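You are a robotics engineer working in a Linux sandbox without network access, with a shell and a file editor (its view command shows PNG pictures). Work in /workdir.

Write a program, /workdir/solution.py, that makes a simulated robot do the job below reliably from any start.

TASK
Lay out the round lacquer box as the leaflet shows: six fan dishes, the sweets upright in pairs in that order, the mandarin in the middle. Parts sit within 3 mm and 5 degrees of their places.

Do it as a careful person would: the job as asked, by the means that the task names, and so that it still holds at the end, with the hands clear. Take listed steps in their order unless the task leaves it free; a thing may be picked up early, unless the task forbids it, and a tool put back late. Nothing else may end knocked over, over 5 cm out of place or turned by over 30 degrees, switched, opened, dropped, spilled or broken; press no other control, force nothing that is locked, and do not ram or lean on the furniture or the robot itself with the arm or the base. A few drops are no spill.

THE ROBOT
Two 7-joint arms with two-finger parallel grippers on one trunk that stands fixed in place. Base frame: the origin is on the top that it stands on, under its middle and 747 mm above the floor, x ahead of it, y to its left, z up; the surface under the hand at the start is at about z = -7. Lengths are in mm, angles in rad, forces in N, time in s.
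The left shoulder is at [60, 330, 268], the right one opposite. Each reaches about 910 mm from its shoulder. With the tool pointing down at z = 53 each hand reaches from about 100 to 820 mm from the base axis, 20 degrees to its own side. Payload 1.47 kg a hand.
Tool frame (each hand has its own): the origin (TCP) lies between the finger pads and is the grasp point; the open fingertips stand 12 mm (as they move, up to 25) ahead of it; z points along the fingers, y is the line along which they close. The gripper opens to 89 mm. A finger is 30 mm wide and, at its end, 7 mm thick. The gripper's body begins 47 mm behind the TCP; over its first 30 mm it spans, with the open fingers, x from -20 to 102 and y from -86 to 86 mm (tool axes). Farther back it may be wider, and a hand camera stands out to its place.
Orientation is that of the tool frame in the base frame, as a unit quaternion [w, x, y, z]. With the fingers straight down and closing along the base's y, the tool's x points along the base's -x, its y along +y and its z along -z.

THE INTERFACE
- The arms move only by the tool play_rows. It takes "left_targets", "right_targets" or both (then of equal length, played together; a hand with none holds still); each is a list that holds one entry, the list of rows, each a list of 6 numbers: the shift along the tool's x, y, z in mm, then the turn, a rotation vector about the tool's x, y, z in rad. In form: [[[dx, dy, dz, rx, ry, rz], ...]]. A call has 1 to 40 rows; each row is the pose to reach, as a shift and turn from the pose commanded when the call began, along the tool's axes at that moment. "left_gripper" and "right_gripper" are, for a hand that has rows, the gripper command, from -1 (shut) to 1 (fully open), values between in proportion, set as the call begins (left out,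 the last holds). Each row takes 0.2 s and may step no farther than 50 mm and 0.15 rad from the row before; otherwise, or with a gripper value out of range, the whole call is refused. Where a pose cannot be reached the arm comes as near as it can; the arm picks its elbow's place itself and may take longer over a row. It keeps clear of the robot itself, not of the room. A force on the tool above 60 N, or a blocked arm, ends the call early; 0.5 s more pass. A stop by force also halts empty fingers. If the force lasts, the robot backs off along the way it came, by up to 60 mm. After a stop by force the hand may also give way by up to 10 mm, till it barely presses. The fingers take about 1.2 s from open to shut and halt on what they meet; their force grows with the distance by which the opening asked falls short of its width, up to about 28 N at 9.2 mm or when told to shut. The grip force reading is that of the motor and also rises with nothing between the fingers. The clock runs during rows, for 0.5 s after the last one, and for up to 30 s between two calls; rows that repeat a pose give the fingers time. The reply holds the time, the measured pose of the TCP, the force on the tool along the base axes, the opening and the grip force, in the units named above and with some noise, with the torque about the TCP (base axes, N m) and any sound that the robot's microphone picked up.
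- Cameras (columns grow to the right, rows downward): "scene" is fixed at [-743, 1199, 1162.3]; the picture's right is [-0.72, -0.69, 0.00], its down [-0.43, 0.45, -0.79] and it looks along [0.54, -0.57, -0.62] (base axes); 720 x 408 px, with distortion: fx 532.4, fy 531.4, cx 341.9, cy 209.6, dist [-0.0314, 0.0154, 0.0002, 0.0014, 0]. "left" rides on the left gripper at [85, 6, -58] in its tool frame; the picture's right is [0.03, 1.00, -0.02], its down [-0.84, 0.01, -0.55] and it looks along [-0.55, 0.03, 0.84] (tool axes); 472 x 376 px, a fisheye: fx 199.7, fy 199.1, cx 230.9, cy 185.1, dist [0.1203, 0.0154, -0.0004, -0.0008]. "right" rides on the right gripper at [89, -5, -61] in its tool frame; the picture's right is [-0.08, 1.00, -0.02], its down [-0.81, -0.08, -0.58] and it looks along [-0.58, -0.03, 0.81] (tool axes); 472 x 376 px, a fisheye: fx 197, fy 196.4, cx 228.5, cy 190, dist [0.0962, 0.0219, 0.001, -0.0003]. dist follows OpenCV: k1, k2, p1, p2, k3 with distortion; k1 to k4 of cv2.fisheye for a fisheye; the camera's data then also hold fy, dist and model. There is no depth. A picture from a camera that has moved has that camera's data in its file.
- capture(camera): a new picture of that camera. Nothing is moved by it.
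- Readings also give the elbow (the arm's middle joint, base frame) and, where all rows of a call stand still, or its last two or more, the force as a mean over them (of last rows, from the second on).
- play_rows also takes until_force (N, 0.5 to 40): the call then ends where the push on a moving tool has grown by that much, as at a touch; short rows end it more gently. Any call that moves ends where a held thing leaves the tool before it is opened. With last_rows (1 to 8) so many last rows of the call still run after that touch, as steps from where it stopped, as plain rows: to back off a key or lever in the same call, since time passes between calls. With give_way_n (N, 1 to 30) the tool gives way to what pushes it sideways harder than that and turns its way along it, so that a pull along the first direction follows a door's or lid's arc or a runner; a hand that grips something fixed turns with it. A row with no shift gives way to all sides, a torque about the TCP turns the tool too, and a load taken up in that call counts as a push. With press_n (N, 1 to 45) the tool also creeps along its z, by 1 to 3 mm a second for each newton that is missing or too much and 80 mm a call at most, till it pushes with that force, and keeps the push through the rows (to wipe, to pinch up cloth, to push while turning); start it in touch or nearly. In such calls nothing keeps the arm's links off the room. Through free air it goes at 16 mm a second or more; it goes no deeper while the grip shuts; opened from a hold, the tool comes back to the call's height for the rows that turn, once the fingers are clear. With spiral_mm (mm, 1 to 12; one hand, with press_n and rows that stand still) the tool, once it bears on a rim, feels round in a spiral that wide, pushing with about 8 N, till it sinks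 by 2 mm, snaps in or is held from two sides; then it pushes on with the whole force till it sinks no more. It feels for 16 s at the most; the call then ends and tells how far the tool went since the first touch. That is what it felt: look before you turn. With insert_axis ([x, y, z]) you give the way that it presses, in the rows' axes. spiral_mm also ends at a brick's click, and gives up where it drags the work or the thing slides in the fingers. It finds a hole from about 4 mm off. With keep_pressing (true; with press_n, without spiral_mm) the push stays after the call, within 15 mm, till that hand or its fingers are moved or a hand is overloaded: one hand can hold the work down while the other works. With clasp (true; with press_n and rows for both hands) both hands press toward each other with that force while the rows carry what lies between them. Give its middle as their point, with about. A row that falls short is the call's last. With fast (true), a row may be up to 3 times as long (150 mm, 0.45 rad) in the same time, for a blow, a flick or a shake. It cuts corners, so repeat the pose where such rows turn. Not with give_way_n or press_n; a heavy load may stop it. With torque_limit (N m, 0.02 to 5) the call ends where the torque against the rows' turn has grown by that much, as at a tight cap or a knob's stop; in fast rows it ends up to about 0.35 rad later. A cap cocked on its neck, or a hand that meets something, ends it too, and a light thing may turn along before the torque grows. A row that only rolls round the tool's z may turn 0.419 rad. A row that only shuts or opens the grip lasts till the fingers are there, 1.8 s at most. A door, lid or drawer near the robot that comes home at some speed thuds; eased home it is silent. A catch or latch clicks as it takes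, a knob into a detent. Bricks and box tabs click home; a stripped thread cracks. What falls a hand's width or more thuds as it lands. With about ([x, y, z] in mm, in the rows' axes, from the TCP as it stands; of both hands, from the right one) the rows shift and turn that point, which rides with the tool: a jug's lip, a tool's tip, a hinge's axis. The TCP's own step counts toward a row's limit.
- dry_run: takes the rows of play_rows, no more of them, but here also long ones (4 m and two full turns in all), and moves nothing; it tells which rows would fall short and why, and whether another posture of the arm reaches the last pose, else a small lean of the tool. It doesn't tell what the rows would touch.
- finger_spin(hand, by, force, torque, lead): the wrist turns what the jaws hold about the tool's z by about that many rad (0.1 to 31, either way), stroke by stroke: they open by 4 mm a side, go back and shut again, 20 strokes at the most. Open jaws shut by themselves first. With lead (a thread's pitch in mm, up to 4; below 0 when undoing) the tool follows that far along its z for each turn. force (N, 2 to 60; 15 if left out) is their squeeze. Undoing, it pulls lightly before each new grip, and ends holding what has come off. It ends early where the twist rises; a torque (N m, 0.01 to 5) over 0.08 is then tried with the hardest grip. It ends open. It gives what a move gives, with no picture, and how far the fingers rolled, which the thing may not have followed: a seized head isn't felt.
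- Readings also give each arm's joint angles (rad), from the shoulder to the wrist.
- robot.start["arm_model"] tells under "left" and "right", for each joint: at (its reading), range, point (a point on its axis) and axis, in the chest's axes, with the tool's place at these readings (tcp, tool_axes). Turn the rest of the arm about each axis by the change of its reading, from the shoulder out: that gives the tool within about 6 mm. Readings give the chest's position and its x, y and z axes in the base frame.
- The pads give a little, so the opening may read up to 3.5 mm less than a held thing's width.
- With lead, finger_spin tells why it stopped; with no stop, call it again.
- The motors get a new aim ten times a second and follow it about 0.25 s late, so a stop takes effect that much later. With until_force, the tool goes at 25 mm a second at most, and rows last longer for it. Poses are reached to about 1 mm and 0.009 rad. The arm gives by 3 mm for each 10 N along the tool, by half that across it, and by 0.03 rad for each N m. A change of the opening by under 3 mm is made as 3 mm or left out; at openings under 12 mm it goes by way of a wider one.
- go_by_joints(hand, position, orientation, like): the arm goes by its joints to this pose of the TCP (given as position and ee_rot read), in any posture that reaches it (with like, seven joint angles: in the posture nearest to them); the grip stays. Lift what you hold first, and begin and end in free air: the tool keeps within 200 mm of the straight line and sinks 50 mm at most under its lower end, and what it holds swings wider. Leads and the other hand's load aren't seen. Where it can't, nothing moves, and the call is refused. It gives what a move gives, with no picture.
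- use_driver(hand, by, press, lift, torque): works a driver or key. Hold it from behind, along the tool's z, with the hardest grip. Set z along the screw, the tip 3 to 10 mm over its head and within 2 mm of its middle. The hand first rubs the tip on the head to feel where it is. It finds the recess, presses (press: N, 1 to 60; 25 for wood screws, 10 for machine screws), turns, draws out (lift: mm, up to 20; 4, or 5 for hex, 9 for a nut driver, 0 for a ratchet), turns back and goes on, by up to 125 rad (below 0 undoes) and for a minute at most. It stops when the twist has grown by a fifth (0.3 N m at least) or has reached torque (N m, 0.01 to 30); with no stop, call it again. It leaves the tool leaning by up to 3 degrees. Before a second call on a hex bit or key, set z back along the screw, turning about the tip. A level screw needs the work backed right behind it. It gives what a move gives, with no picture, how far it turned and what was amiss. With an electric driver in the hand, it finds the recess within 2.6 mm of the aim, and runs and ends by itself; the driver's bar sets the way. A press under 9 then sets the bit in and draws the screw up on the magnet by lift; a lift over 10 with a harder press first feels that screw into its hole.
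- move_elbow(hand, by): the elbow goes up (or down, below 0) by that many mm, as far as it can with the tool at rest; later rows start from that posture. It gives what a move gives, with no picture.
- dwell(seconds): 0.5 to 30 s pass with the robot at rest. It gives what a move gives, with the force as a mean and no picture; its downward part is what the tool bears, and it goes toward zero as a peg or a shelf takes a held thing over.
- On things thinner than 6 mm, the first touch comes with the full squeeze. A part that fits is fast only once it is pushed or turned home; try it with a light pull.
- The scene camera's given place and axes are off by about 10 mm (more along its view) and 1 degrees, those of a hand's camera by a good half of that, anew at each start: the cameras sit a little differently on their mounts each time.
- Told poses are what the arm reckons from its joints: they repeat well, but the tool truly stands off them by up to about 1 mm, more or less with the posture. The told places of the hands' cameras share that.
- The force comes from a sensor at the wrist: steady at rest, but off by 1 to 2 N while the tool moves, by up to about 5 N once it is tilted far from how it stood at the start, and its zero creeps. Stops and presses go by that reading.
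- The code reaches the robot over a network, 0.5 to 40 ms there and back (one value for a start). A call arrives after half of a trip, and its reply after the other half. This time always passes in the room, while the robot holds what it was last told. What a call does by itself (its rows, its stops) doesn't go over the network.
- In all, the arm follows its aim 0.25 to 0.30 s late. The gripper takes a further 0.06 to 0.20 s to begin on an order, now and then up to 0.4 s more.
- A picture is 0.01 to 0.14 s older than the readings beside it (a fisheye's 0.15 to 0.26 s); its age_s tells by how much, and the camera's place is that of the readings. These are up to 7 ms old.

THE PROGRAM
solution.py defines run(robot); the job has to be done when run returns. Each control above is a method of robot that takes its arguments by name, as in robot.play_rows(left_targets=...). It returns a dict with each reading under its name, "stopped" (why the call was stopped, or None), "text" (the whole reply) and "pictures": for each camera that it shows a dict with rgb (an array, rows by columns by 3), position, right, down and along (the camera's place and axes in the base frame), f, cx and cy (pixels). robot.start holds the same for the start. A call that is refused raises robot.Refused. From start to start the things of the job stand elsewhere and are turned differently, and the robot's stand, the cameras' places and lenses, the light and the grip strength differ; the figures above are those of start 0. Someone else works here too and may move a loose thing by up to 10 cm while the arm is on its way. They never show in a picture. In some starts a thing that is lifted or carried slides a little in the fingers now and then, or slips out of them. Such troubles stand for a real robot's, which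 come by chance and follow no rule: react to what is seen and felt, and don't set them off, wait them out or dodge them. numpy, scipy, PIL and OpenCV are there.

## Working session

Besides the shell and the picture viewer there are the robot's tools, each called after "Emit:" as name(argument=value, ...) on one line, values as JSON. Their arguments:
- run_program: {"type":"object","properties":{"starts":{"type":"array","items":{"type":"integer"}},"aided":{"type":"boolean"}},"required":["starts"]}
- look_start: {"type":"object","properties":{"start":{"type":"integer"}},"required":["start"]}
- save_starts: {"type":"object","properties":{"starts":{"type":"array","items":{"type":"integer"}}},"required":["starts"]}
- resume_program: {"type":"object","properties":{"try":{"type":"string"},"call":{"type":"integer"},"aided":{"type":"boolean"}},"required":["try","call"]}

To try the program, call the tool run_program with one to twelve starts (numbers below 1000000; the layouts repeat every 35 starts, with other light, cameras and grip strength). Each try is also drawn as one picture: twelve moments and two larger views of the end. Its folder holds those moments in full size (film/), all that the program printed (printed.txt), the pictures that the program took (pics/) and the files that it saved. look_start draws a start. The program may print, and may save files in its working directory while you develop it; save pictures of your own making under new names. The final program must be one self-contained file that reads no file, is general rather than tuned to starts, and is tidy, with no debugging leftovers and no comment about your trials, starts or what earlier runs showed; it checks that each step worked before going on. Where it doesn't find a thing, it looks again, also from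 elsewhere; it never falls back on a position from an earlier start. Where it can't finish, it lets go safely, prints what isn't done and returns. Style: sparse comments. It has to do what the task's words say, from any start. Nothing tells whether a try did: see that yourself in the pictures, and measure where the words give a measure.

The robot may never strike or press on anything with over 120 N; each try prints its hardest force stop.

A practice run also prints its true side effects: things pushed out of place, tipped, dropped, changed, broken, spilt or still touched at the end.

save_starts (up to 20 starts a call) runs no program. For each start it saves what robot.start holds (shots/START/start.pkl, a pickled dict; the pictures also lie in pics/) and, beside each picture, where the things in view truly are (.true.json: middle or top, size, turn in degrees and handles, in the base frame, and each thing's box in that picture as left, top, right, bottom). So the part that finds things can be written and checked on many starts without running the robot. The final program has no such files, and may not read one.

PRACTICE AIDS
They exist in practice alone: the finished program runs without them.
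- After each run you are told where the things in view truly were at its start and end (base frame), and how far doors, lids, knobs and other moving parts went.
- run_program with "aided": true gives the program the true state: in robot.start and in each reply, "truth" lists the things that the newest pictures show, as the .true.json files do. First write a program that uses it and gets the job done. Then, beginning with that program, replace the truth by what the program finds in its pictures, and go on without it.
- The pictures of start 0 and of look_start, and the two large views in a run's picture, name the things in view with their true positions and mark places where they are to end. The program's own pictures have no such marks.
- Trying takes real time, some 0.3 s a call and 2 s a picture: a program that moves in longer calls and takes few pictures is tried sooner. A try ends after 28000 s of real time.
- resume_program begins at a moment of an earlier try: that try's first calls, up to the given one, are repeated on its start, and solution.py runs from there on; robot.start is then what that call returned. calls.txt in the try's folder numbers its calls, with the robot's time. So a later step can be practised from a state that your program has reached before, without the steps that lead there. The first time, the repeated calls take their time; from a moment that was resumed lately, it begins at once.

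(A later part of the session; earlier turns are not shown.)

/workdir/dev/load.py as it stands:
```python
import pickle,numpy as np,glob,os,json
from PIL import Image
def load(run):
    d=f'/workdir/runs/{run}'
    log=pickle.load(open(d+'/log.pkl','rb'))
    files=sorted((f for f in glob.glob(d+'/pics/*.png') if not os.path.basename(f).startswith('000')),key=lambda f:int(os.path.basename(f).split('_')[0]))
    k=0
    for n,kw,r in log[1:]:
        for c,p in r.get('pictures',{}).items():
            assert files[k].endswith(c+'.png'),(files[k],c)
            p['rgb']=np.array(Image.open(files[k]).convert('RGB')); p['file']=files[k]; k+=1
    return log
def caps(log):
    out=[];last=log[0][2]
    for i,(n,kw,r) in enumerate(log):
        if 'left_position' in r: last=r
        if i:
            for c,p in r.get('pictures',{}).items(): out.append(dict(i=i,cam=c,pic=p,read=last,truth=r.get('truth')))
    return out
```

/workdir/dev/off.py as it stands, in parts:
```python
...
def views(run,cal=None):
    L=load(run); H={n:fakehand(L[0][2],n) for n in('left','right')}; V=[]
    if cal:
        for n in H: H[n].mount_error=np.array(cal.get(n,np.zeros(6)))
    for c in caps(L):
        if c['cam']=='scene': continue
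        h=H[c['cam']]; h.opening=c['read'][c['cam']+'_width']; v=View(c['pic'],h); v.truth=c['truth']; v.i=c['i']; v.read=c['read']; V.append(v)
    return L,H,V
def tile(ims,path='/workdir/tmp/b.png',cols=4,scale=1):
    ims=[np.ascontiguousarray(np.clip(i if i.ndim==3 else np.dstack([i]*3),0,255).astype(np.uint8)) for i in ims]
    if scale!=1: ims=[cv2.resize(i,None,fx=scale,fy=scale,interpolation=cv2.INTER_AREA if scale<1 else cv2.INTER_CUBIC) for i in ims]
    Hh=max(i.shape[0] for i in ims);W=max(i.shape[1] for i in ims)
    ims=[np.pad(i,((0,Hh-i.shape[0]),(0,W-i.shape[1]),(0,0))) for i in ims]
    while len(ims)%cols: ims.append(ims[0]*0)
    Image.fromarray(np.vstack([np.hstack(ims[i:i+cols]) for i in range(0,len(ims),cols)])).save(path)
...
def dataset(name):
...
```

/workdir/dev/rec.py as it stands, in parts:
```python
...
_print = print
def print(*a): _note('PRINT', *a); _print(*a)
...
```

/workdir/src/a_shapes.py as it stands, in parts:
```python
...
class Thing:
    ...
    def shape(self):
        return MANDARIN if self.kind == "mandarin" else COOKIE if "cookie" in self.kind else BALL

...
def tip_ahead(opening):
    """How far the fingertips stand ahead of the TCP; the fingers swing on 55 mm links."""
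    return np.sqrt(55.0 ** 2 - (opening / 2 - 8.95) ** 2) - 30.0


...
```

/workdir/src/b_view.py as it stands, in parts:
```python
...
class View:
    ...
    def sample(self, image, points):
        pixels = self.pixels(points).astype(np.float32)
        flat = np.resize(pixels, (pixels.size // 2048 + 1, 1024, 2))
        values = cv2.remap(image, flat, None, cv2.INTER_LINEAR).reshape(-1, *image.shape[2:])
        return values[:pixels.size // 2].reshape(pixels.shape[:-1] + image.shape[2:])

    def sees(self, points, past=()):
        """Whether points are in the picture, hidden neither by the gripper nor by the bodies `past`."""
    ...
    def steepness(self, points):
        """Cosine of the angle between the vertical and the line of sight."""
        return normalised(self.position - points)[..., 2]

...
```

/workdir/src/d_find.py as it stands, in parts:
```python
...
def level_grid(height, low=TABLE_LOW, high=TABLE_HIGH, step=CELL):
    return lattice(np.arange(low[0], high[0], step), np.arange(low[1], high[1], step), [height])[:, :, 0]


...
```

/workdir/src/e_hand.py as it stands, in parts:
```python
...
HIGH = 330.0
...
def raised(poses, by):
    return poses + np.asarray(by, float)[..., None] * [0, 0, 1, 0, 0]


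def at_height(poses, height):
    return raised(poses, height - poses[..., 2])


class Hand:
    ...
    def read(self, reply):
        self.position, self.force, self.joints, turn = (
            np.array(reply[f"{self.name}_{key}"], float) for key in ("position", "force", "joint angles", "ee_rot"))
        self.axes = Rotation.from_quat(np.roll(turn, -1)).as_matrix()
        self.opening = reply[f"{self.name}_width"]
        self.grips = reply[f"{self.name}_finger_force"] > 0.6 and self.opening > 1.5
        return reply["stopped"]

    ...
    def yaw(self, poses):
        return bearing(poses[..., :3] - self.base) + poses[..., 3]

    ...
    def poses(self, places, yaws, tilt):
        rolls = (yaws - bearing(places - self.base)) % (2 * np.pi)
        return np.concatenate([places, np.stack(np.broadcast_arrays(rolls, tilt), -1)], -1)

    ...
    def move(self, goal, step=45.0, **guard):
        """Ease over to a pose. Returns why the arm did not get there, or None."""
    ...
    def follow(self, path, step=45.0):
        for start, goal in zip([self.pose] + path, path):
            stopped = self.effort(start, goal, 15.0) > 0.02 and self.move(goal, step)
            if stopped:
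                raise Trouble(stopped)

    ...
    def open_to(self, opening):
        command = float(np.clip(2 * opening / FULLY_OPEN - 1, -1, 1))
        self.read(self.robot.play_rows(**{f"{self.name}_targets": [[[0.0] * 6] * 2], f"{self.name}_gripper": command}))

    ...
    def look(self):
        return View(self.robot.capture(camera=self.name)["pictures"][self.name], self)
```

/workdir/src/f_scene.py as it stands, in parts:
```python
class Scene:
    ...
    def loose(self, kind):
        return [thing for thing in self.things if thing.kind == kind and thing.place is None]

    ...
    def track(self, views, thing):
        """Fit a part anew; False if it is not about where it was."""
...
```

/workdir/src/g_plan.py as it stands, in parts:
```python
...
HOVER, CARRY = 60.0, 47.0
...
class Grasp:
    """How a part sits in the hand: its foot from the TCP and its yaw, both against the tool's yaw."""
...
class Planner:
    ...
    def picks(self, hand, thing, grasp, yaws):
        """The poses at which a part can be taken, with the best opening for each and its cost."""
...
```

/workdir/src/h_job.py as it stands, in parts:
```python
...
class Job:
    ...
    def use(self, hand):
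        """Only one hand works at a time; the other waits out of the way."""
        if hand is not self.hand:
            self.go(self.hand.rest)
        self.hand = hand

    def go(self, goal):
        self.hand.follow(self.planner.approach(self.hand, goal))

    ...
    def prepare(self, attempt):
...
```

```bash
cd /workdir && cat tmp/d1.txt; cat > tmp/v4.py <<'E'
import pickle,numpy as np,sys
def show(name,a,b):
    L=pickle.load(open(f'runs/{name}/log.pkl','rb'))
    for i in range(a,b):
        n,k,r=L[i]
        if n!='play_rows': print(i,n); continue
        h='left' if 'left_targets' in k else 'right'; R=np.array(k[h+'_targets'][0])
        print(i,len(R),'rows dz',np.round(R[:,2],1)[-8:],r['clock'],r[h+'_position'],r[h+'_force'],r[h+'_torque'],r[h+'_width'],(r['stopped'] or '')[:150])
show('017_start47',711,727); show('017_start47',738,742);show('017_start47',765,769); show('017_start47',183,189)
E
python tmp/v4.py
```

```text
017_start47 121 views 80 tracks
711 capture
712 4 rows dz [-0. -0. -0. -0.] 1234.8 [424.7, -153.3, 76.7] [-0.7, -0.1, -0.1] [0.03, -0.08, -0.02] 26.0 
713 21 rows dz [25.7 27.7 29.7 31.6 33.6 35.1 35.6 35.6] 1239.2 [424.3, -153.3, 45.5] [-0.9, -0.1, 0.4] [0.0, -0.1, -0.02] 26.0 stopped in row 19 (right hand): the force on the tool changed by as much as was asked; the commanded pose now lies on the row's line, as far along as 
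714 6 rows dz [0.3 1.3 2.7 3.7 4.  4. ] 1240.5 [424.3, -153.3, 45.4] [-0.5, -0.3, 0.5] [0.05, -0.1, -0.01] 26.0 stopped in row 4 (right hand): the force on the tool changed by as much as was asked; the commanded pose now lies on the row's line, as far along as t
715 capture
716 4 rows dz [-0.4 -1.6 -2.  -2. ] 1241.9 [423.9, -153.1, 47.5] [-0.9, -0.2, -0.2] [0.03, -0.1, -0.02] 26.0 
717 4 rows dz [-0.1 -0.3 -0.4 -0.4] 1243.2 [423.9, -153.1, 47.5] [-0.8, -0.1, -0.2] [0.02, -0.08, -0.02] 26.0 
718 7 rows dz [0.4 1.5 3.1 4.6 5.8 6.2 6.2] 1244.7 [424.0, -152.9, 45.5] [-0.5, 0.2, 0.4] [-0.02, -0.07, -0.02] 26.0 stopped in row 5 (right hand): the force on the tool changed by as much as was asked; the commanded pose now lies on the row's line, as far along as t
719 6 rows dz [0.3 1.3 2.7 3.7 4.  4. ] 1246.1 [424.3, -153.0, 45.5] [-0.9, -0.2, 1.1] [0.01, -0.05, -0.02] 26.0 stopped in row 4 (right hand): the force on the tool changed by as much as was asked; the commanded pose now lies on the row's line, as far along as t
720 capture
721 4 rows dz [-0.4 -1.6 -2.  -2. ] 1247.4 [424.1, -152.9, 47.5] [-0.8, -0.1, 0.0] [0.03, -0.1, -0.02] 26.0 
722 4 rows dz [-0.1 -0.3 -0.4 -0.4] 1248.7 [424.1, -152.9, 47.5] [-0.9, 0.0, 0.0] [0.01, -0.1, -0.01] 26.0 
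723 7 rows dz [0.4 1.6 3.1 4.7 5.9 6.2 6.2] 1250.2 [423.7, -151.9, 45.5] [-0.7, 0.0, 0.4] [-0.01, -0.03, -0.02] 26.0 stopped in row 5 (right hand): the force on the tool changed by as much as was asked; the commanded pose now lies on the row's line, as far along as t
724 6 rows dz [0.3 1.3 2.7 3.7 4.  4. ] 1251.4 [424.0, -151.9, 45.6] [-0.8, -0.3, 0.3] [0.03, -0.06, -0.02] 26.0 stopped in row 3 (right hand): the force on the tool changed by as much as was asked; the commanded pose now lies on the row's line, as far along as t
725 2 rows dz [0. 0.] 1252.5 [424.0, -151.8, 45.5] [-0.6, 0.0, -0.4] [0.01, -0.06, -0.02] 31.6 
726 7 rows dz [ -0.9  -3.5  -7.  -10.5 -13.1 -14.  -14. ] 1254.4 [423.9, -152.3, 59.4] [-0.7, -0.1, 0.0] [0.01, -0.07, -0.02] 31.6 
738 capture
739 4 rows dz [0. 0. 0. 0.] 1271.7 [430.2, -130.1, 76.3] [-0.9, -0.2, -0.2] [0.04, -0.1, -0.02] 26.0 
740 21 rows dz [25.9 27.9 29.9 31.9 33.9 35.4 35.9 35.9] 1276.0 [431.6, -129.4, 45.6] [-0.5, -0.2, 0.6] [0.01, -0.1, -0.01] 26.0 stopped in row 19 (right hand): the force on the tool changed by as much as was asked; the commanded pose now lies on the row's line, as far along as 
741 6 rows dz [0.4 1.6 3.2 4.4 4.8 4.8] 1277.2 [430.8, -129.6, 45.3] [-0.8, -0.1, 0.9] [0.0, -0.07, -0.01] 26.0 stopped in row 4 (right hand): the force on the tool changed by as much as was asked; the commanded pose now lies on the row's line, as far along as t
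765 capture
766 4 rows dz [0.1 0.2 0.3 0.3] 1311.6 [391.6, -48.2, 82.9] [-0.8, -0.1, -0.3] [0.0, -0.08, 0.03] 27.5 
767 21 rows dz [22.8 24.5 26.3 28.  29.8 31.1 31.5 31.5] 1316.2 [391.9, -46.8, 47.8] [-1.0, -0.2, 0.7] [0.0, -0.07, 0.03] 27.5 stopped in row 21 (right hand): the force on the tool changed by as much as was asked; the commanded pose now lies on the row's line, as far along as 
768 4 rows dz [0.2 0.7 0.9 0.9] 1317.5 [392.0, -46.7, 47.8] [-0.9, -0.6, 2.8] [0.01, -0.05, 0.04] 27.5 
183 4 rows dz [-0. -0. -0. -0.] 324.2 [289.3, -179.9, 79.8] [0.5, 0.0, 0.0] [0.0, 0.08, 0.0] 61.2 
184 13 rows dz [14.  16.8 19.6 22.4 25.2 27.3 28.  28. ] 327.4 [290.1, -179.7, 51.4] [0.5, -0.1, -0.1] [0.01, 0.07, 0.01] 61.2 
185 15 rows dz [10.2 11.7 13.2 14.6 16.1 17.2 17.6 17.6] 329.5 [290.4, -180.8, 45.0] [-0.7, -1.7, 0.5] [-0.07, 0.07, -0.05] 61.2 stopped in row 8 (left hand): the force on the tool changed by as much as was asked; the commanded pose now lies on the row's line, as far along as th
186 11 rows dz [ 4.2  5.6  7.   8.4  9.8 10.9 11.2 11.2] 330.9 [291.0, -180.3, 43.6] [0.6, -0.5, -0.3] [-0.05, 0.05, -0.04] 61.2 stopped in row 5 (left hand): the force on the tool changed by as much as was asked; the commanded pose now lies on the row's line, as far along as th
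187 10 rows dz [2.8 4.2 5.6 7.  8.4 9.5 9.8 9.8] 332.7 [290.8, -180.2, 39.8] [0.8, -0.3, 1.0] [-0.02, 0.0, -0.02] 61.2 stopped in row 7 (left hand): the force on the tool changed by as much as was asked; the commanded pose now lies on the row's line, as far along as th
188 8 rows dz [0.3 1.2 2.4 3.6 4.8 5.7 6.  6. ] 334.1 [290.9, -180.3, 39.8] [0.5, 0.0, 1.0] [0.01, 0.04, 0.0] 61.2 stopped in row 4 (left hand): the force on the tool changed by as much as was asked; the commanded pose now lies on the row's line, as far along as th
```

```bash
cd /workdir && cat tmp/e1.py; ps aux | grep dump | head -3; cat > tmp/v5.py <<'E'
exec(open('/workdir/dev/off.py').read())
D=dataset('017_start70'); V=D.views[:8]
g=level_grid(0,np.array([-300,-1100.]),np.array([900,1000.]),2.0); tot=w=0
for v in V:
    t=(v.sees(g)*v.steepness(g)**8)[...,None]; tot=tot+t*v.sample(v.rgb,g); w=w+t
im=np.ascontiguousarray((tot/(w+1e-9)))
for x in range(-300,900,100): im[(x+300)//2,::4]=255
for y in range(-1100,1000,100): im[::4,(y+1100)//2]=255
tile([im[::-1,::-1]],cols=1); print(D.hands['left'].table)
E
python tmp/v5.py
```

```text
def _lay(s):
    s.prepare(); t=s.scene.tray; _print(t and (t.at, t.half_size), ''.join(k[0] for k in s.scene.unseen(PLACES)))
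Job.lay_out=_lay
agent     2989  0.0  0.0   7696  3252 ?        S    08:41   0:00 timeout 900 python dev/dump.py 017_start51
agent     3114  0.0  0.0   4320  2680 ?        S    08:43   0:00 grep dump
-6.31276169699758
```

View /workdir/tmp/b.png

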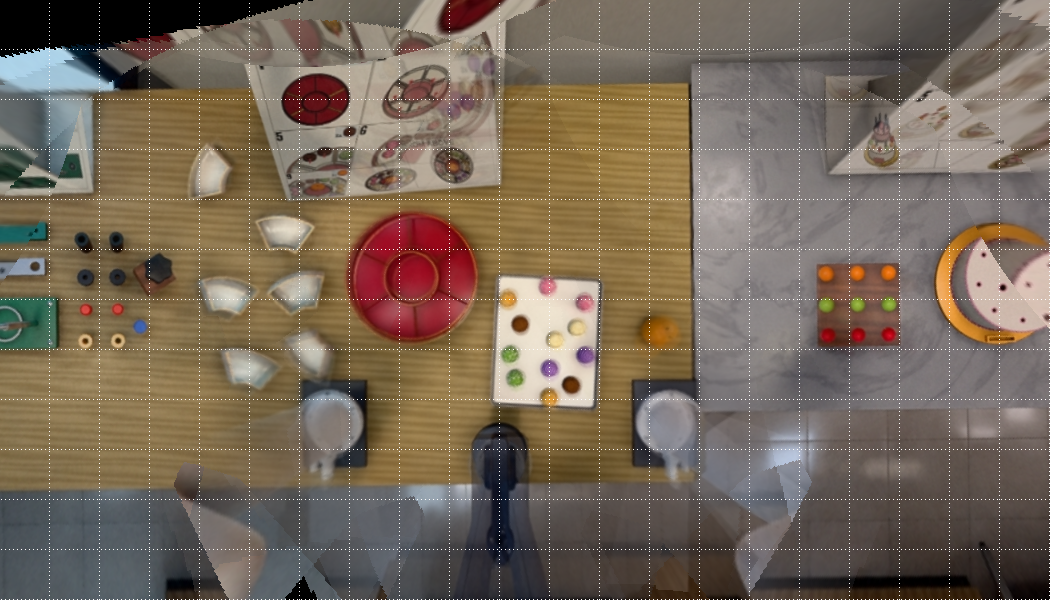

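```bash
cd /workdir && cat > tmp/e2.py <<'E'
def _lay(s):
    h=s.hands[1]; s.hand=h
    h.follow([at_height(h.pose,HIGH),h.rest])
    def P(x,z,dy=0.0,y=720): return h.poses(np.array([x,y,z],float),np.array(-np.pi/2+dy),0.0)
    def feel(P,t,t1,ax,sign):
        h.follow([P(t)],15.0)
        h.move(P(t1),1.5,until_force=2.0)
        t=(h.position[ax]-(h.table if ax==2 else 0))-sign*0.8; h.aim=h.position; out=[]
        h.move(P(t),2.0); f0=h.force[ax]
        for k in range(12):
            t+=sign*0.6; h.move(P(t),2.0); f=-sign*(h.force[ax]-f0); out.append((round(h.position[ax],1),round(f,1)))
            if f>2.5: break
        return [(float(a),float(b)) for a,b in out[-2:]],h.opening
    h.follow([P(-20,120)]); h.open_to(26); h.follow([P(-20,45)])
    r=feel(lambda z:P(-20,z),40,10,2,-1); _print('top',r); z0=r[0][-1][0]+0.1-h.table
    for dy,y,ds in ((0,720,(2,5,7,8,9,10,12,15,20,28)),(0,660,(5,)),(0.35,720,(2,6,12,20)),(np.pi/2,720,(1,3,6,12,25)),(np.pi,720,(5,12))):
        h.follow([at_height(h.pose,z0+25),P(-135,z0+25,dy,y)]); x=-135
        for d in ds:
            r=feel(lambda x:P(x,z0-d,dy,y),x,-80,0,1); _print(round(dy,2),y,d,r); x=r[0][-1][0]-9
            h.follow([P(x,z0-d,dy,y)],15.0)
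    h.follow([at_height(h.pose,120)])
Job.lay_out=_lay
_score=lambda:''
PLACES={}
E
./mk tmp/e2.py
```

```text
1709 solution.py
```

Emit:
run_program(starts=[70], aided=true)

```text
start 70: the program ran to its end; ended at 417 s after 263 calls; force stops 0; side effects: none; picture: runs/018_start70/film.png
truly, at the start (base frame, mm): round lacquer box middle [345.0, 169.0, 4.0], turned -86.0 degrees; fan dish middle [201.0, 371.0, 5.0], turned 47.0 degrees; fan dish middle [167.0, 509.0, 5.0], turned -104.0 degrees; fan dish middle [321.0, 399.0, 5.0], turned -73.0 degrees; fan dish middle [307.0, 550.0, 5.0], turned -100.0 degrees; fan dish middle [436.0, 427.0, 5.0], turned -96.0 degrees; fan dish middle [550.0, 570.0, 5.0], turned -18.0 degrees; sesame ball middle [300.0, -17.0, 12.0], turned -140.0 degrees; green tea ball middle [146.0, -31.0, 12.0], turned 80.0 degrees; green tea ball middle [192.0, -21.0, 12.0], turned -65.0 degrees; cocoa cookie middle [132.0, -139.0, 7.0], turned -103.0 degrees; cocoa cookie middle [251.0, -41.0, 7.0], turned 94.0 degrees; rose coconut ball middle [293.0, -165.0, 12.0], turned 4.0 degrees; rose coconut ball middle [325.0, -93.0, 12.0], turned -21.0 degrees; almond cookie middle [244.0, -151.0, 7.0], turned -132.0 degrees; almond cookie middle [220.0, -108.0, 7.0], turned -129.0 degrees
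truly, at the end (base frame, mm): round lacquer box middle [345.0, 169.0, 4.0], turned -86.0 degrees; fan dish middle [201.0, 371.0, 5.0], turned 47.0 degrees; fan dish middle [167.0, 509.0, 5.0], turned -104.0 degrees; fan dish middle [321.0, 399.0, 5.0], turned -73.0 degrees; fan dish middle [307.0, 550.0, 5.0], turned -100.0 degrees; fan dish middle [436.0, 427.0, 5.0], turned -96.0 degrees; fan dish middle [550.0, 570.0, 5.0], turned -18.0 degrees; sesame ball middle [300.0, -17.0, 12.0], turned -140.0 degrees; green tea ball middle [146.0, -31.0, 12.0], turned 80.0 degrees; green tea ball middle [192.0, -21.0, 12.0], turned -65.0 degrees; cocoa cookie middle [132.0, -139.0, 7.0], turned -103.0 degrees; rose coconut ball middle [293.0, -165.0, 12.0], turned 4.0 degrees; rose coconut ball middle [325.0, -93.0, 12.0], turned -21.0 degrees; almond cookie middle [244.0, -151.0, 7.0], turned -132.0 degrees; almond cookie middle [220.0, -108.0, 7.0], turned -129.0 degrees; taro swirl puff middle [190.0, -166.0, 12.0], turned 61.0 degrees
top ([(18.8, 1.5), (18.8, 2.9)], 26.0)
0 720 2 ([(-93.4, 1.0), (-92.0, 1.2)], 26.0)
0 720 5 ([(-95.3, 2.2), (-94.2, 2.7)], 25.6)
0 720 7 ([(-93.6, 2.5), (-92.8, 2.7)], 26.0)
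0 720 8 ([(-93.4, 1.5), (-92.4, 1.3)], 26.0)
0 720 9 ([(-101.1, 2.5), (-100.8, 4.5)], 25.6)
0 720 10 ([(-102.1, 2.5), (-101.2, 2.6)], 26.0)
0 720 12 ([(-104.5, 2.5), (-103.5, 2.7)], 25.6)
0 720 15 ([(-103.8, 2.5), (-102.9, 2.6)], 25.6)
0 720 20 ([(-105.1, 1.7), (-105.0, 3.4)], 25.2)
0 720 28 ([(-105.5, 0.2), (-105.2, 2.7)], 25.2)
0 660 5 ([(-93.2, 2.5), (-92.4, 2.7)], 26.0)
0.35 720 2 ([(-102.4, 2.2), (-102.0, 2.9)], 25.6)
0.35 720 6 ([(-98.0, 2.1), (-96.4, 2.9)], 26.0)
0.35 720 12 ([(-100.0, 2.5), (-99.2, 2.5)], 26.4)
0.35 720 20 ([(-106.2, 2.2), (-105.9, 4.3)], 25.2)
1.57 720 1 ([(-93.5, 2.1), (-93.4, 3.2)], 25.6)
1.57 720 3 ([(-93.2, 2.3), (-93.2, 3.2)], 26.0)
1.57 720 6 ([(-93.4, 1.8), (-93.4, 3.6)], 25.6)
1.57 720 12 ([(-93.7, 0.3), (-93.5, 2.7)], 26.0)
1.57 720 25 ([(-93.6, 2.5), (-93.5, 3.7)], 26.0)
3.14 720 5 ([(-93.6, 2.5), (-92.5, 2.8)], 26.0)
3.14 720 12 ([(-101.5, 1.1), (-101.2, 3.3)], 26.0)

calls 264 pics 0 real 237 s, robot 236 s
```

```bash
cd /workdir && cat > tmp/v6.py <<'E'
import pickle,numpy as np
L=pickle.load(open('runs/018_start70/log.pkl','rb')); line=''
for i,(n,k,r) in enumerate(L[1:]):
    p=r['left_position']; f=r['left_force']
    if 'until_force' in k: print(line); line=f"d{18.9-p[2]:.1f} {(r['stopped'] or '')[11:17]}/{len(k['left_targets'][0])}: "
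    line+=f"{p[0]}({-f[0]:.1f},{f[2]:.1f}) "
print(line)
E
python tmp/v6.py | cut -c1-260
```

```text
406.2(0.1,0.0) 241.4(-0.3,-0.4) -20.3(-0.0,0.1) -20.0(0.1,0.2) -19.7(-0.0,0.2) -19.6(0.2,0.3) 
d0.3 row 15/24: -19.4(0.2,0.8) -20.1(0.2,0.1) -20.0(0.2,0.1) -20.0(0.3,1.6) -20.0(0.1,3.0) -19.9(0.3,0.0) -135.6(0.1,0.0) -135.6(0.1,0.2) 
d3.1 /22: -107.3(0.2,0.0) 
d2.6 row 10/22: -98.9(1.8,0.3) -99.4(0.2,0.2) -98.5(0.1,-0.1) -98.6(0.3,0.1) -98.4(1.8,0.1) -97.3(1.8,0.1) -96.4(1.7,0.2) -96.6(1.7,0.2) -95.7(1.9,-0.1) -94.5(1.8,0.4) -94.0(1.4,1.7) -93.9(1.0,3.5) -93.4(1.2,2.6) -92.0(1.4,2.4) -100.7(-0.1,0.1) -101.4(0.1,0.0)
d4.8 row 5 /18: -99.0(0.9,0.6) -99.3(0.1,0.1) -99.5(0.1,0.1) -99.0(0.5,0.1) -98.5(1.8,0.1) -97.3(2.0,-0.1) -96.8(1.8,0.1) -95.7(2.2,-0.3) -96.1(2.1,0.1) -95.3(2.3,-0.4) -94.2(2.8,-1.6) -102.3(0.2,0.0) -102.9(0.2,0.1) 
d6.8 row 7 /19: -98.8(1.1,0.5) -99.6(0.4,0.1) -99.6(0.4,0.0) -98.5(2.0,0.1) -97.7(2.0,-0.1) -97.4(2.0,0.0) -96.8(2.4,-0.3) -96.4(2.4,0.3) -94.9(2.4,-0.1) -94.6(2.7,-0.5) -94.8(2.5,-0.6) -93.6(2.9,-0.5) -92.8(3.1,-1.0) -100.7(0.1,0.1) -101.5(0.1,0.2) 
d6.9 row 5 /18: -98.8(1.4,0.4) -99.3(1.1,1.8) -99.4(1.2,1.7) -98.3(2.1,0.8) -97.8(2.0,1.0) -96.9(2.3,2.5) -96.9(2.3,2.6) -96.4(2.3,0.8) -95.1(2.0,2.4) -94.8(2.4,0.8) -94.3(1.6,2.9) -93.3(2.6,0.5) -93.4(2.6,0.5) -92.4(2.4,1.8) -101.0(0.3,0.0) -101.1(0.3,2.5) 
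d8.0 row 2 /18: -101.1(0.4,0.0) -101.3(-1.9,5.1) -101.2(-0.5,5.5) -101.2(-0.5,7.7) -101.1(0.6,7.0) -100.8(2.6,9.2) -108.6(0.4,0.1) -109.4(0.3,0.0) 
d11.3 row 7 /23: -105.3(1.0,0.1) -105.9(0.4,-0.1) -105.5(0.8,-0.2) -105.5(0.7,-0.2) -105.0(2.5,-0.4) -103.6(2.7,-0.5) -103.1(2.8,-0.4) -102.1(2.8,0.5) -102.1(2.9,0.5) -101.2(3.0,0.1) -109.6(0.4,0.0) -109.5(0.5,0.0) 
d11.6 row 7 /24: -105.4(1.8,-0.2) -106.0(0.3,0.0) -106.0(0.3,0.0) -105.4(0.6,0.1) -104.5(2.8,0.4) -103.5(3.0,1.7) -112.3(0.3,-0.1) -112.1(0.4,0.0) 
d15.6 row 8 /25: -105.3(1.3,0.0) -105.4(0.9,-0.2) -105.4(0.6,0.1) -105.4(0.7,0.0) -105.1(3.1,0.0) -104.9(3.2,-0.2) -103.8(3.4,-0.2) -102.9(3.5,-0.1) -110.6(0.4,0.0) -110.9(0.7,-0.2) 
d20.1 row 8 /25: -105.3(1.7,0.0) -105.9(0.4,-0.1) -105.5(0.6,0.0) -105.1(2.1,-0.2) -105.0(3.8,1.8) -113.4(0.4,0.0) -113.7(0.2,0.1) 
d28.4 row 9 /15: -105.3(1.5,-0.1) -106.0(0.4,0.0) -105.6(0.7,0.1) -105.5(0.6,-0.1) -105.2(3.1,-0.7) -113.2(0.4,-0.2) -114.2(0.5,-0.1) -134.8(0.4,-0.1) -134.7(0.4,0.0) 
d5.2 /22: -107.1(0.4,-0.1) 
d5.4 row 10/22: -98.2(0.6,0.1) -98.8(0.4,-0.1) -98.9(0.4,-0.1) -98.2(2.0,0.2) -97.5(2.2,-0.8) -96.0(2.2,0.3) -95.7(2.1,0.2) -95.5(2.2,0.4) -95.6(2.1,0.4) -94.2(2.5,-0.1) -93.9(2.7,-0.8) -93.2(2.9,-0.9) -92.4(3.1,-0.9) -100.6(0.4,-0.1) -101.2(0.4,-0.2) -134.8(0
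d1.6 /22: -107.2(0.5,-0.2) 
d1.1 row 7 /22: -101.8(1.6,2.3) -102.4(-0.0,2.4) -102.4(2.2,-0.2) -102.0(2.9,0.1) -110.6(0.4,-0.1) -110.4(0.6,-0.2) 
d6.3 row 10/24: -102.3(1.9,0.3) -102.7(1.3,0.1) -102.7(0.9,0.1) -102.4(2.3,0.2) -101.1(2.4,0.8) -100.6(3.0,-0.6) -100.1(3.1,-1.4) -100.1(3.1,-1.5) -99.2(3.0,-0.4) -98.2(3.4,-1.0) -97.9(3.7,-1.9) -98.0(3.4,-0.8) -96.4(4.2,-1.8) -104.4(0.4,-0.2) -105.9(1.9,0.7) 
d11.2 row 4 /21: -105.8(2.2,0.4) -106.4(1.8,1.2) -106.4(1.7,0.6) -105.7(3.1,0.3) -105.5(3.4,0.1) -104.9(3.4,0.2) -104.4(4.0,-0.6) -103.4(3.8,-0.1) -102.8(4.0,-0.2) -101.8(3.9,1.0) -101.2(4.3,1.0) -101.2(4.3,1.1) -100.0(4.3,2.4) -99.2(4.3,2.4) -106.2(0.9,-0.2) 
d21.3 row 4 /22: -106.2(1.2,0.1) -106.5(0.6,-0.1) -106.5(0.5,-0.2) -106.3(1.4,0.0) -106.2(2.8,-0.6) -105.9(4.9,-1.3) -113.5(0.5,-0.1) -113.7(0.4,-0.1) -134.8(0.4,0.0) -134.8(0.4,0.1) 
d1.4 /22: -107.5(0.5,-0.1) 
d0.9 row 13/22: -93.4(1.5,0.1) -94.1(0.4,0.1) -94.1(0.5,0.0) -93.5(2.5,0.4) -93.4(3.6,1.4) -101.9(0.3,0.1) -101.9(0.4,0.1) 
d3.4 row 9 /18: -93.6(1.4,0.2) -94.3(0.5,-0.1) -94.3(0.4,-0.1) -93.3(1.7,0.3) -93.2(2.8,-0.5) -93.2(3.7,-1.8) -101.3(0.3,-0.1) -101.8(0.2,-0.2) 
d6.4 row 9 /18: -93.7(1.4,0.0) -94.2(0.6,-0.1) -94.2(0.6,-0.1) -93.4(2.4,0.0) -93.4(4.2,-2.4) -102.1(0.3,-0.2) -101.5(0.5,0.1) 
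d11.9 row 10/18: -93.6(1.5,0.1) -94.3(0.5,0.1) -93.6(0.6,0.0) -93.7(0.8,-0.1) -93.5(3.2,-0.4) -102.1(0.5,0.0) -102.5(0.6,0.0) 
d25.0 row 9 /19: -93.7(1.3,-0.1) -94.2(0.6,0.0) -94.2(0.6,-0.2) -93.6(2.8,0.1) -93.6(3.1,0.2) -93.5(4.3,-0.3) -101.8(0.5,0.0) -101.4(0.5,0.0) -134.4(0.6,0.1) -134.1(0.6,0.0) 
d5.5 /22: -106.4(0.5,-0.1) 
d4.8 row 10/22: -98.6(1.3,0.0) -99.3(0.4,-0.1) -99.4(0.3,0.0) -98.1(2.3,-0.2) -98.1(2.1,-0.1) -97.1(2.4,-0.4) -96.3(2.4,-0.1) -95.9(2.4,0.1) -95.5(2.5,0.0) -94.8(2.7,-0.6) -93.6(2.9,-0.6) -93.6(2.9,-0.3) -92.5(3.2,-0.6) -100.8(0.6,0.0) -101.3(-0.7,8.2) 
d8.3 row 3 /18: -101.1(0.4,0.0) -101.5(-1.9,10.0) -101.5(-1.8,13.4) -101.6(-2.8,18.7) -101.5(-1.3,21.1) -101.5(-0.8,25.2) -101.2(1.4,27.2) -103.3(-14.1,34.5) -105.4(0.6,0.0) -105.5(0.7,0.0) 76.5(0.8,0.0) 245.3(0.4,-0.5) 
```

```bash
cd /workdir && ls runs | head -40 | tr '\n' ' '; for r in runs/01[234]*; do echo == $r; head -c 1500 $r/printed.txt; done; cat tmp/d1.txt
```

```text
002_start1 004_start0 005_start0 006_start0 007_start0 008_start0 009_start0 010_start0 011_start0 011_start1 011_start15 011_start19 011_start7 011_start9 012_start0 013_start0 014_start0 015_start0 015_start12 015_start16 016_start36 016_start37 016_start38 016_start39 016_start40 016_start41 016_start43 016_start45 016_start46 016_start48 016_start49 016_start50 017_start47 017_start51 017_start70 017_start71 017_start74 017_start75 018_start70 == runs/012_start0
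reset [-1.02 -0.47 -0.07  2.3  -0.04  1.06  0.03] -> [-1.02 -0.47 -0.07  2.3  -0.04  1.06  0.03] dt 0.7 0.8 [ 0.26 -0.08 -0.4  -2.16 -0.62 -1.37] None
reset [-0.6  -0.52 -0.41  2.3  -0.26  1.09  0.22] -> [ 0.19 -0.91 -0.87  2.24 -0.8   1.39  0.66] dt 1.6 1.1 [-0.14 -0.02 -0.5  -1.97 -0.71 -3.34] None
reset [ 1.18 -0.55 -0.86  2.62 -0.5   0.97  0.41] -> [ 0.05 -0.38  0.25  2.64  0.12  0.87 -0.09] dt 2.0 1.4 [-0.06  0.08 -0.2  -1.98 -0.3  -2.91] None
[0, 0, 0] [-0.06  0.08  0.2  -3.95 -0.6  -0.93]
[0, 0, 0] [-0.06  0.08  0.2  -3.95 -0.6  -0.93]
[0.5, 0, 0] [-0.56  0.08  0.2  -3.95 -0.6  -0.49]
[0, 0.5, 0] [ 0.14  0.68  0.1  -3.95 -0.6  -1.93]
[0, 0, -5] [-0.06  0.38 -0.6  -3.95 -0.6  -3.91]
[0, 0, -5] [-0.06  0.38 -0.1  -4.25  1.38 -1.93]
[0, 0, -20] [-0.26 -0.22 -0.1  -2.28  1.68 -1.93]
[0, 0, -20] [-0.76  0.38 -0.4  -4.25  1.38 -1.93]
[0, 0, 20] [-0.46 -0.42 -0.5  -1.98 -0.3  -3.91]
[0, 0, -20] [ 0.04  0.48  0.4  -3.95 -0.6  -1.93]
[3, 0, 0] [ 0.14 -0.12  0.2  -3.95 -0.59  0.73]
[-3, 0, 0] [ 0.34  0.18  0.2  -3.95 -0.6  -1.93]
[0, 0, 0] [ 0.44  0.18  0.2  -3.95 -0.6  -1.93]
own 100 0 .................
own 100 0.2 .................
own 100 0.35 .................
own 100 0.5 .................
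own 100 0.65 .................
own 115 0 .................
own 115 0.2 .................
own 115 0.35 .................
own 115 0.5 .................
own 115 0.65 #...............#
own 130 0 .................
own 130 0.2 .................
own 130 0.35 ...............#.
own 130 0.5 ##......== runs/013_start0
ews, kind, scene.box.at, 700)
    ~~~~~~~~~~~~^^^^^^^^^^^^^^^^^^^^^^^^^^^^^^^^
  File "solution.py", line 1546, in g
    r = f(*a, **k); after(r, *a, **k); return r
  File "solution.py", line 908, in detect
    self.things += name_rounds(views, found, self.white)
                   ~~~~~~~~~~~^^^^^^^^^^^^^^^^^^^^^^^^^^
  File "solution.py", line 644, in name_rounds
    costs = np.array([[colour_misfit(best_views(views, thing.at), thing, white) + 4 * (1 - thing.belief)
                       ~~~~~~~~~~~~~^^^^^^^^^^^^^^^^^^^^^^^^^^^^^^^^^^^^^^^^^^^
  File "solution.py", line 1546, in g
    r = f(*a, **k); after(r, *a, **k); return r
  File "solution.py", line 620, in colour_misfit
    reference = behind if span(behind[:2] - white) < 0.1 else np.r_[white, behind[2] + 0.15]
                               ~~~~~~~~~~~^~~~~~~
TypeError: unsupported operand type(s) for -: 'float' and 'NoneType'

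calls 89 pics 18 real 84 s, robot 80 s
== runs/014_start0
Trying again: the dish does not go into its cell
Trying again: the arm fell short
Trying again: the arm fell short
ine 1499, in lay_out
    self.fill(kind, count + 1)
    ~~~~~~~~~^^^^^^^^^^^^^^^^^
  File "solution.py", line 1480, in fill
    move = self.planner.plan(things, [scene.target(key) for key in keys], self.hand)
  File "solution.py", line 1546, in g
    r = f(*a, **k); after(r, *a, **k); return r
  File "solution.py", line 1147, in plan
    move = self.reachable(self.moves(things, targets, current))
  File "solution.py", line 1129, in reachable
    move = min(moves, key=lambda m: m.cost + self.misgiving(m.hand, np.array([m.pick, m.put])).sum()
               if len(self.failed) > known else m.cost)
  File "solution.py", line 1129, in <lambda>
    move = min(moves, key=lambda m: m.cost + self.misgiving(m.hand, np.array([m.pick, m.put])).sum()
                                             ^^^^^^^^^^^^^^^^^^^^^^^^^^^^^^^^^^^^^^^^^^^^^^^^^^^^^
AttributeError: 'int' object has no attribute 'sum'

calls 253 pics 32 real 274 s, robot 261 s
017_start47 121 views 80 tracks
017_start51 169 views 94 tracks
```

```bash
cd /workdir && for r in 015_start0 015_start12 017_start47 017_start51 017_start71 017_start74 017_start75; do echo $r $(grep " grip 2" runs/$r/notes.txt | awk '{print $3"/"$4"/"$5}' | sed 's/0\b//g'); done; W=125 ./nt 017_start71 270 700 | grep -v -E "track (dish|rose|almon|taro|cocoa)| dry | box True" | head -75
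```

```text
015_start0 25.29/26.4/1.8 25.29/26.1/2.3 25.29/26.1/2.4 25.29/26.4/2.5 25.29/26.1/2.7
015_start12 23.76/23.7/.1 23.76/25.6/2.5
017_start47 23.61/26.0/5.1 23.61/25.7/4.7 23.61/26.0/3.3 23.61/26.0/4.7 25.12/27.5/4.4 25.12/26.9/4.0
017_start51 21.68/23.8/3.8 21.68/23.8/3.3 21.68/23.0/3.5 21.68/23.0/3.6 23.06/25.0/3.5 23.06/25.0/3.2 21.68/23.0/4.0 21.68/23.0/3.9 23.06/24.6/3.9 23.06/24.6/3.1 23.06/25.0/4.0
017_start71 25.26/26.8/3.5 25.26/24.5/4.0 25.26/25.2/2.4 25.26/25.9/2.7 25.26/25.6/.8 25.26/25.6/1.4
017_start74 21.32/23.5/5.5 21.32/26.0/9.9 21.32/23.5/5.3 21.32/24.4/7.4
017_start75 21.84/24.8/8.9 21.84/24.8/1.8 21.84/24.8/9.5 21.84/24.5/1.8 21.84/26.8/11.2 21.84/26.8/13.0 21.84/27.2/12.7 21.84/27.2/12.9 21.84/26.0/17.8
275/p52 track sesam True 0.84 1.20 E[1. 0.8 3.2]
275/p52 MISS sesam (0, -1) 3.70
281/p52 PLAN sesame ball left 7.94 [276. -198.1 47.7 4.2 0.] (0, -1) [272.5 -196.6 44.5 4.2 0.] [7. 0. -32.5] 3.00
286/p53 track sesam True 0.88 1.48 E[1.5 0.1 3.3]
286/p53 track sesam True 0.58 2.16 E[0.9 0.4 0.7]
289/p53 lower 7.96 [0.3 -0.1 0.7] stop4 
289/p53 PRINT Trying again: the fingers met something beside the sesame ball
294/p53 PLAN sesame ball right 6.16 [276.4 -198.8 47.7 2.5 0.] (0, -1) [272.6 -197.7 44.5 2.4 0.] [7. 0. -32.5] 3.00
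297/p54 track sesam True 0.81 1.33 E[1.6 0. 3.2]
297/p54 track sesam True 0.64 1.98 E[1. 0.9 0.6]
300/p54 lower 8.36 [-0.4 -0.1 1.3] stop3
300/p54 PRINT Trying again: the fingers met something beside the sesame ball
302/p54 PLAN sesame ball right 7.95 [276.6 -199.9 47.7 5.6 0.] (0, -1) [272.6 -198. 44.5 5.6 0.] [-7. 0. -32.5] 3.00
305/p55 track sesam True 0.78 1.62 E[0.3 -0.5 3.2]
305/p55 track sesam True 1.00 1.18 E[1.9 -0.6 0.6]
308/p55 lower 8.36 [-0.7 -0.4 1.2] stop3
308/p55 PRINT Trying again: the fingers met something beside the sesame ball
313/p55 PLAN sesame ball left 8.49 [270.6 -198.7 49.5 4.2 0.3] (0, -1) [267. -197. 46.3 4.2 0.3] [1.3 0. -34.3] 14.00
318/p56 track sesam True 0.81 1.64 E[-0.1 -1.4 3.3]
318/p56 track sesam True 0.86 1.17 E[-0.2 -1.3 0.7]
322/p56 lower 0.34 [0.2 -0.1 -0.5] None
323/p56 grip 25.26 25.20 2.40 [0.1 -0.2 0.1]
326/p57 in_hand 1.00 fit [-1.3 0.6 -0.] true [0.4 -0.5 -2.8] E[0.7 -0.6 2.8]
329/p57 lower 2.56 [0.3 0.1 0.] stop5 
330/p58 in_hand 1.00 fit [0.4 1.5 -0.] true [1. -0.3 -2.] E[0.9 -0.4 2.]
334/p58 lower 2.46 [0.2 0. 0.] stop4 
335/p59 in_hand 1.00 fit [0.2 1.5 -0.] true [0.6 -0.2 -2.] E[0.5 -0.3 2.]
340/p60 track sesam True 0.83 1.62 E[-1.4 -0.6 -0.1]
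347/p62 track sesam True 0.76 1.50 E[0.1 0.2 0.1]
347/p62 MISS sesam (0, -1) 2.10
351/p62 PLAN green tea ball right 1.01 [300.4 -319.4 37.3 1. 0.] (1, -1) [355.5 -165.6 44.4 0.4 0.] [-7. 0. -32.5] 14.00
354/p63 track green True 1.00 0.33 E[0.3 -0.2 0.8]
356/p63 lower 0.97 [-0.4 -0.1 0.4] None
357/p63 grip 25.26 25.90 2.70 [0. -0.2 1.5]
360/p64 in_hand 0.92 fit [0.6 -0. -0.] true [0. 0.3 -1.1] E[0.3 -0.1 1.1]
363/p64 lower 3.64 [-0.3 -0.1 0.8] stop4
364/p65 in_hand 1.00 fit [0.7 -0.9 -0.] true [-1.3 -0.2 -0.9] E[0.8 1.3 0.9]
368/p65 lower 3.54 [0. -0.1 0.8] stop3
369/p66 in_hand 1.00 fit [0.3 -0.9 -0.] true [-1.1 -0.3 -0.8] E[0.5 1.1 0.8] TILT1
373/p66 lower 3.64 [-0.5 0.1 0.6] stop4
378/p67 track green True 0.93 0.52 E[1.1 0.9 -0.2]
378/p67 MISS green (1, -1) 0.40
383/p67 PLAN green tea ball right 8.92 [150.5 -425.2 39. 0.8 0.5] None [309.8 -306.9 39. 0.4 0.5] [-2.1 0. -34.3] 3.00
386/p68 track green True 0.92 1.50 E[0.7 -0.3 0.8]
390/p68 lower 1.31 [-1. -1.1 1.4] stop4
391/p68 PRINT Trying again: the green tea ball is not squarely in the fingers
400/p70 detect green tea ball (array([150.8, -422.3, 40.4]), 150) unseen ['t0.72[335. -457. 4.8]', 'r0.90E[2.2 2.1 0.8]', 'c1
401/p70 PLAN green tea ball right 6.59 [153.6 -428.3 38.5 0.5 0.7] (1, 1) [374.1 -131.6 45.5 0.6 0.7] [-5.5 0. -33.7] 14.00
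404/p71 track green True 0.96 1.17 E[0.4 -0.9 0.8]
408/p71 lower 2.08 [-0.9 -0.9 1.6] stop3
408/p71 PRINT Trying again: the fingers met something beside the green tea ball
411/p71 PLAN green tea ball right 10.74 [147.1 -424.9 39.1 0.8 0.3] (1, 1) [371.4 -137.8 46.1 0.5 0.3] [1.3 0. -34.3] 3.00
415/p72 track green True 0.96 1.28 E[0. -1.2 0.8]
418/p72 lower 1.05 [-0.8 -0.6 1.4] stop4
419/p72 grip 25.26 25.60 0.80 [-0.6 -1.3 2.4]
421/p72 PRINT Trying again: the green tea ball has slipped out
430/p74 detect green tea ball (array([371.4, -137.8, 85.6]), 150) unseen ['t0.72[335. -457. 4.8]', 'r0.90E[1.2 0.1 0.8]', 'c1
431/p74 PLAN green tea ball right 7.72 [375.3 -141.9 45.2 3.3 0.] (1, 1) [369.4 -143.1 44.3 0.6 0.] [7. 0. -32.5] 3.00
434/p75 track green True 0.74 0.77 E[0.9 2.2 0.7]
434/p75 track green True 0.83 0.51 E[-1.2 -2.4 -0.2]
437/p75 lower 11.13 [-0.9 -0.2 1.5] stop3
437/p75 PRINT Trying again: the fingers met something beside the green tea ball
439/p75 PLAN green tea ball right 6.24 [366.4 -150.9 45.2 0.5 0.] (1, 1) [369.5 -143.3 44.3 0.6 0.] [7. 0. -32.5] 3.00
441/p76 track green True 0.75 0.18 E[2.9 5. 0.7]
441/p76 track green True 0.82 1.20 E[0.3 0.8 -0.2]
444/p76 lower 10.93 [-0.5 0. 1.] stop4
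444/p76 PRINT Trying again: the fingers met something beside the green tea ball
447/p76 PLAN green tea ball left 8.38 [379.6 -139.2 45.2 4.4 0.] (1, 1) [370.4 -143.3 44.3 2.2 0.] [7. 0. -32.5] 3.00
452/p77 track green True 0.60 0.86 E[0.5 -1. 0.9]
452/p77 track green True 1.00 1.00 E[-0.5 -0.3 -0.1]
455/p77 lower 10.92 [0.4 0.1 0.5] stop4 
455/p77 PRINT Trying again: the fingers met something beside the green tea ball
457/p77 PLAN green tea ball left 5.91 [367. -153. 45.2 5.2 0.] (1, 1) [370.3 -143.1 44.3 5.2 0.] [-7. 0. -32.5] 3.00
459/p78 track green True 0.64 1.65 E[0.6 1. 0.9]
459/p78 track green True 0.93 1.03 E[-1.5 -3. -0.1]
```

```bash
cd /workdir && cat > tmp/e3.py <<'E'
def _lay(s):
    for h in s.hands: h.follow([at_height(h.pose,HIGH),h.rest])
    s.prepare(0); S=s.scene; sc=S.box.scale; _print('scale',round(sc,3))
    def ff(h): return _REC.log[-1][2][h.name+'_finger_force']
    for kind,hs,sq in (('sesame ball',(2,5,8,11,14,17,20,23),()),('cocoa cookie',(3,8,11,13,15),()),('green tea ball',(9,),(2,5,8)),('rose coconut ball',(9,15),(3,7,11)),('taro swirl puff',(9,15,20),(4,9,14)),('almond cookie',(10,),(2,6,10)),('mandarin',(10,18,26,32),())):
        best=None
        for t in S.loose(kind):
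            w=t.shape.width*sc; g=Grasp(0.0,np.array([0,0,-tip_ahead(w-5)-4]),0.0,w,w-6,w+1,0)
            for h in s.hands:
                P,O,C=s.planner.picks(h,t,g,np.radians(np.arange(0,360,15))); k=C.argmin(); c=C[k]+0.3*(h is not s.hand)+0.1*abs(P[k][3]-np.pi)
                if best is None or c<best[0]: best=c,t,h,P[k],w,g
        if best is None or best[0]>3: _print(kind,'skipped'); continue
        _,t,h,P,w,g=best; s.use(h); s.go(raised(P,HOVER)); s.open_to(w+10); S.track([h.look()],t); P=g.poses(h,t.at,h.yaw(P)); out=f'{kind} w{w:.1f}:'
        h.follow([raised(P,30)],15.0)
        for z in hs[::-1]:
            h.move(raised(P,z-4),4.0); h.open_to(w-(5.5 if kind!='mandarin' else 4)); out+=f' h{h.position[2]-h.table-P[2]+4:.0f} {w-h.opening:.1f}/{ff(h)}/{h.force[2]:.1f}'; h.open_to(w+6)
        for q in sq: h.open_to(w-q); out+=f' q{q} {w-h.opening:.1f}/{ff(h)}'
        if sq: h.look(); h.open_to(w+6)
        h.follow([raised(P,HOVER)],15.0); h.look(); _print(out)
Job.lay_out=_lay
_score=lambda:''
Job.wrong=lambda *a:[]
E
./mk tmp/e3.py
```

```text
1707 solution.py
```

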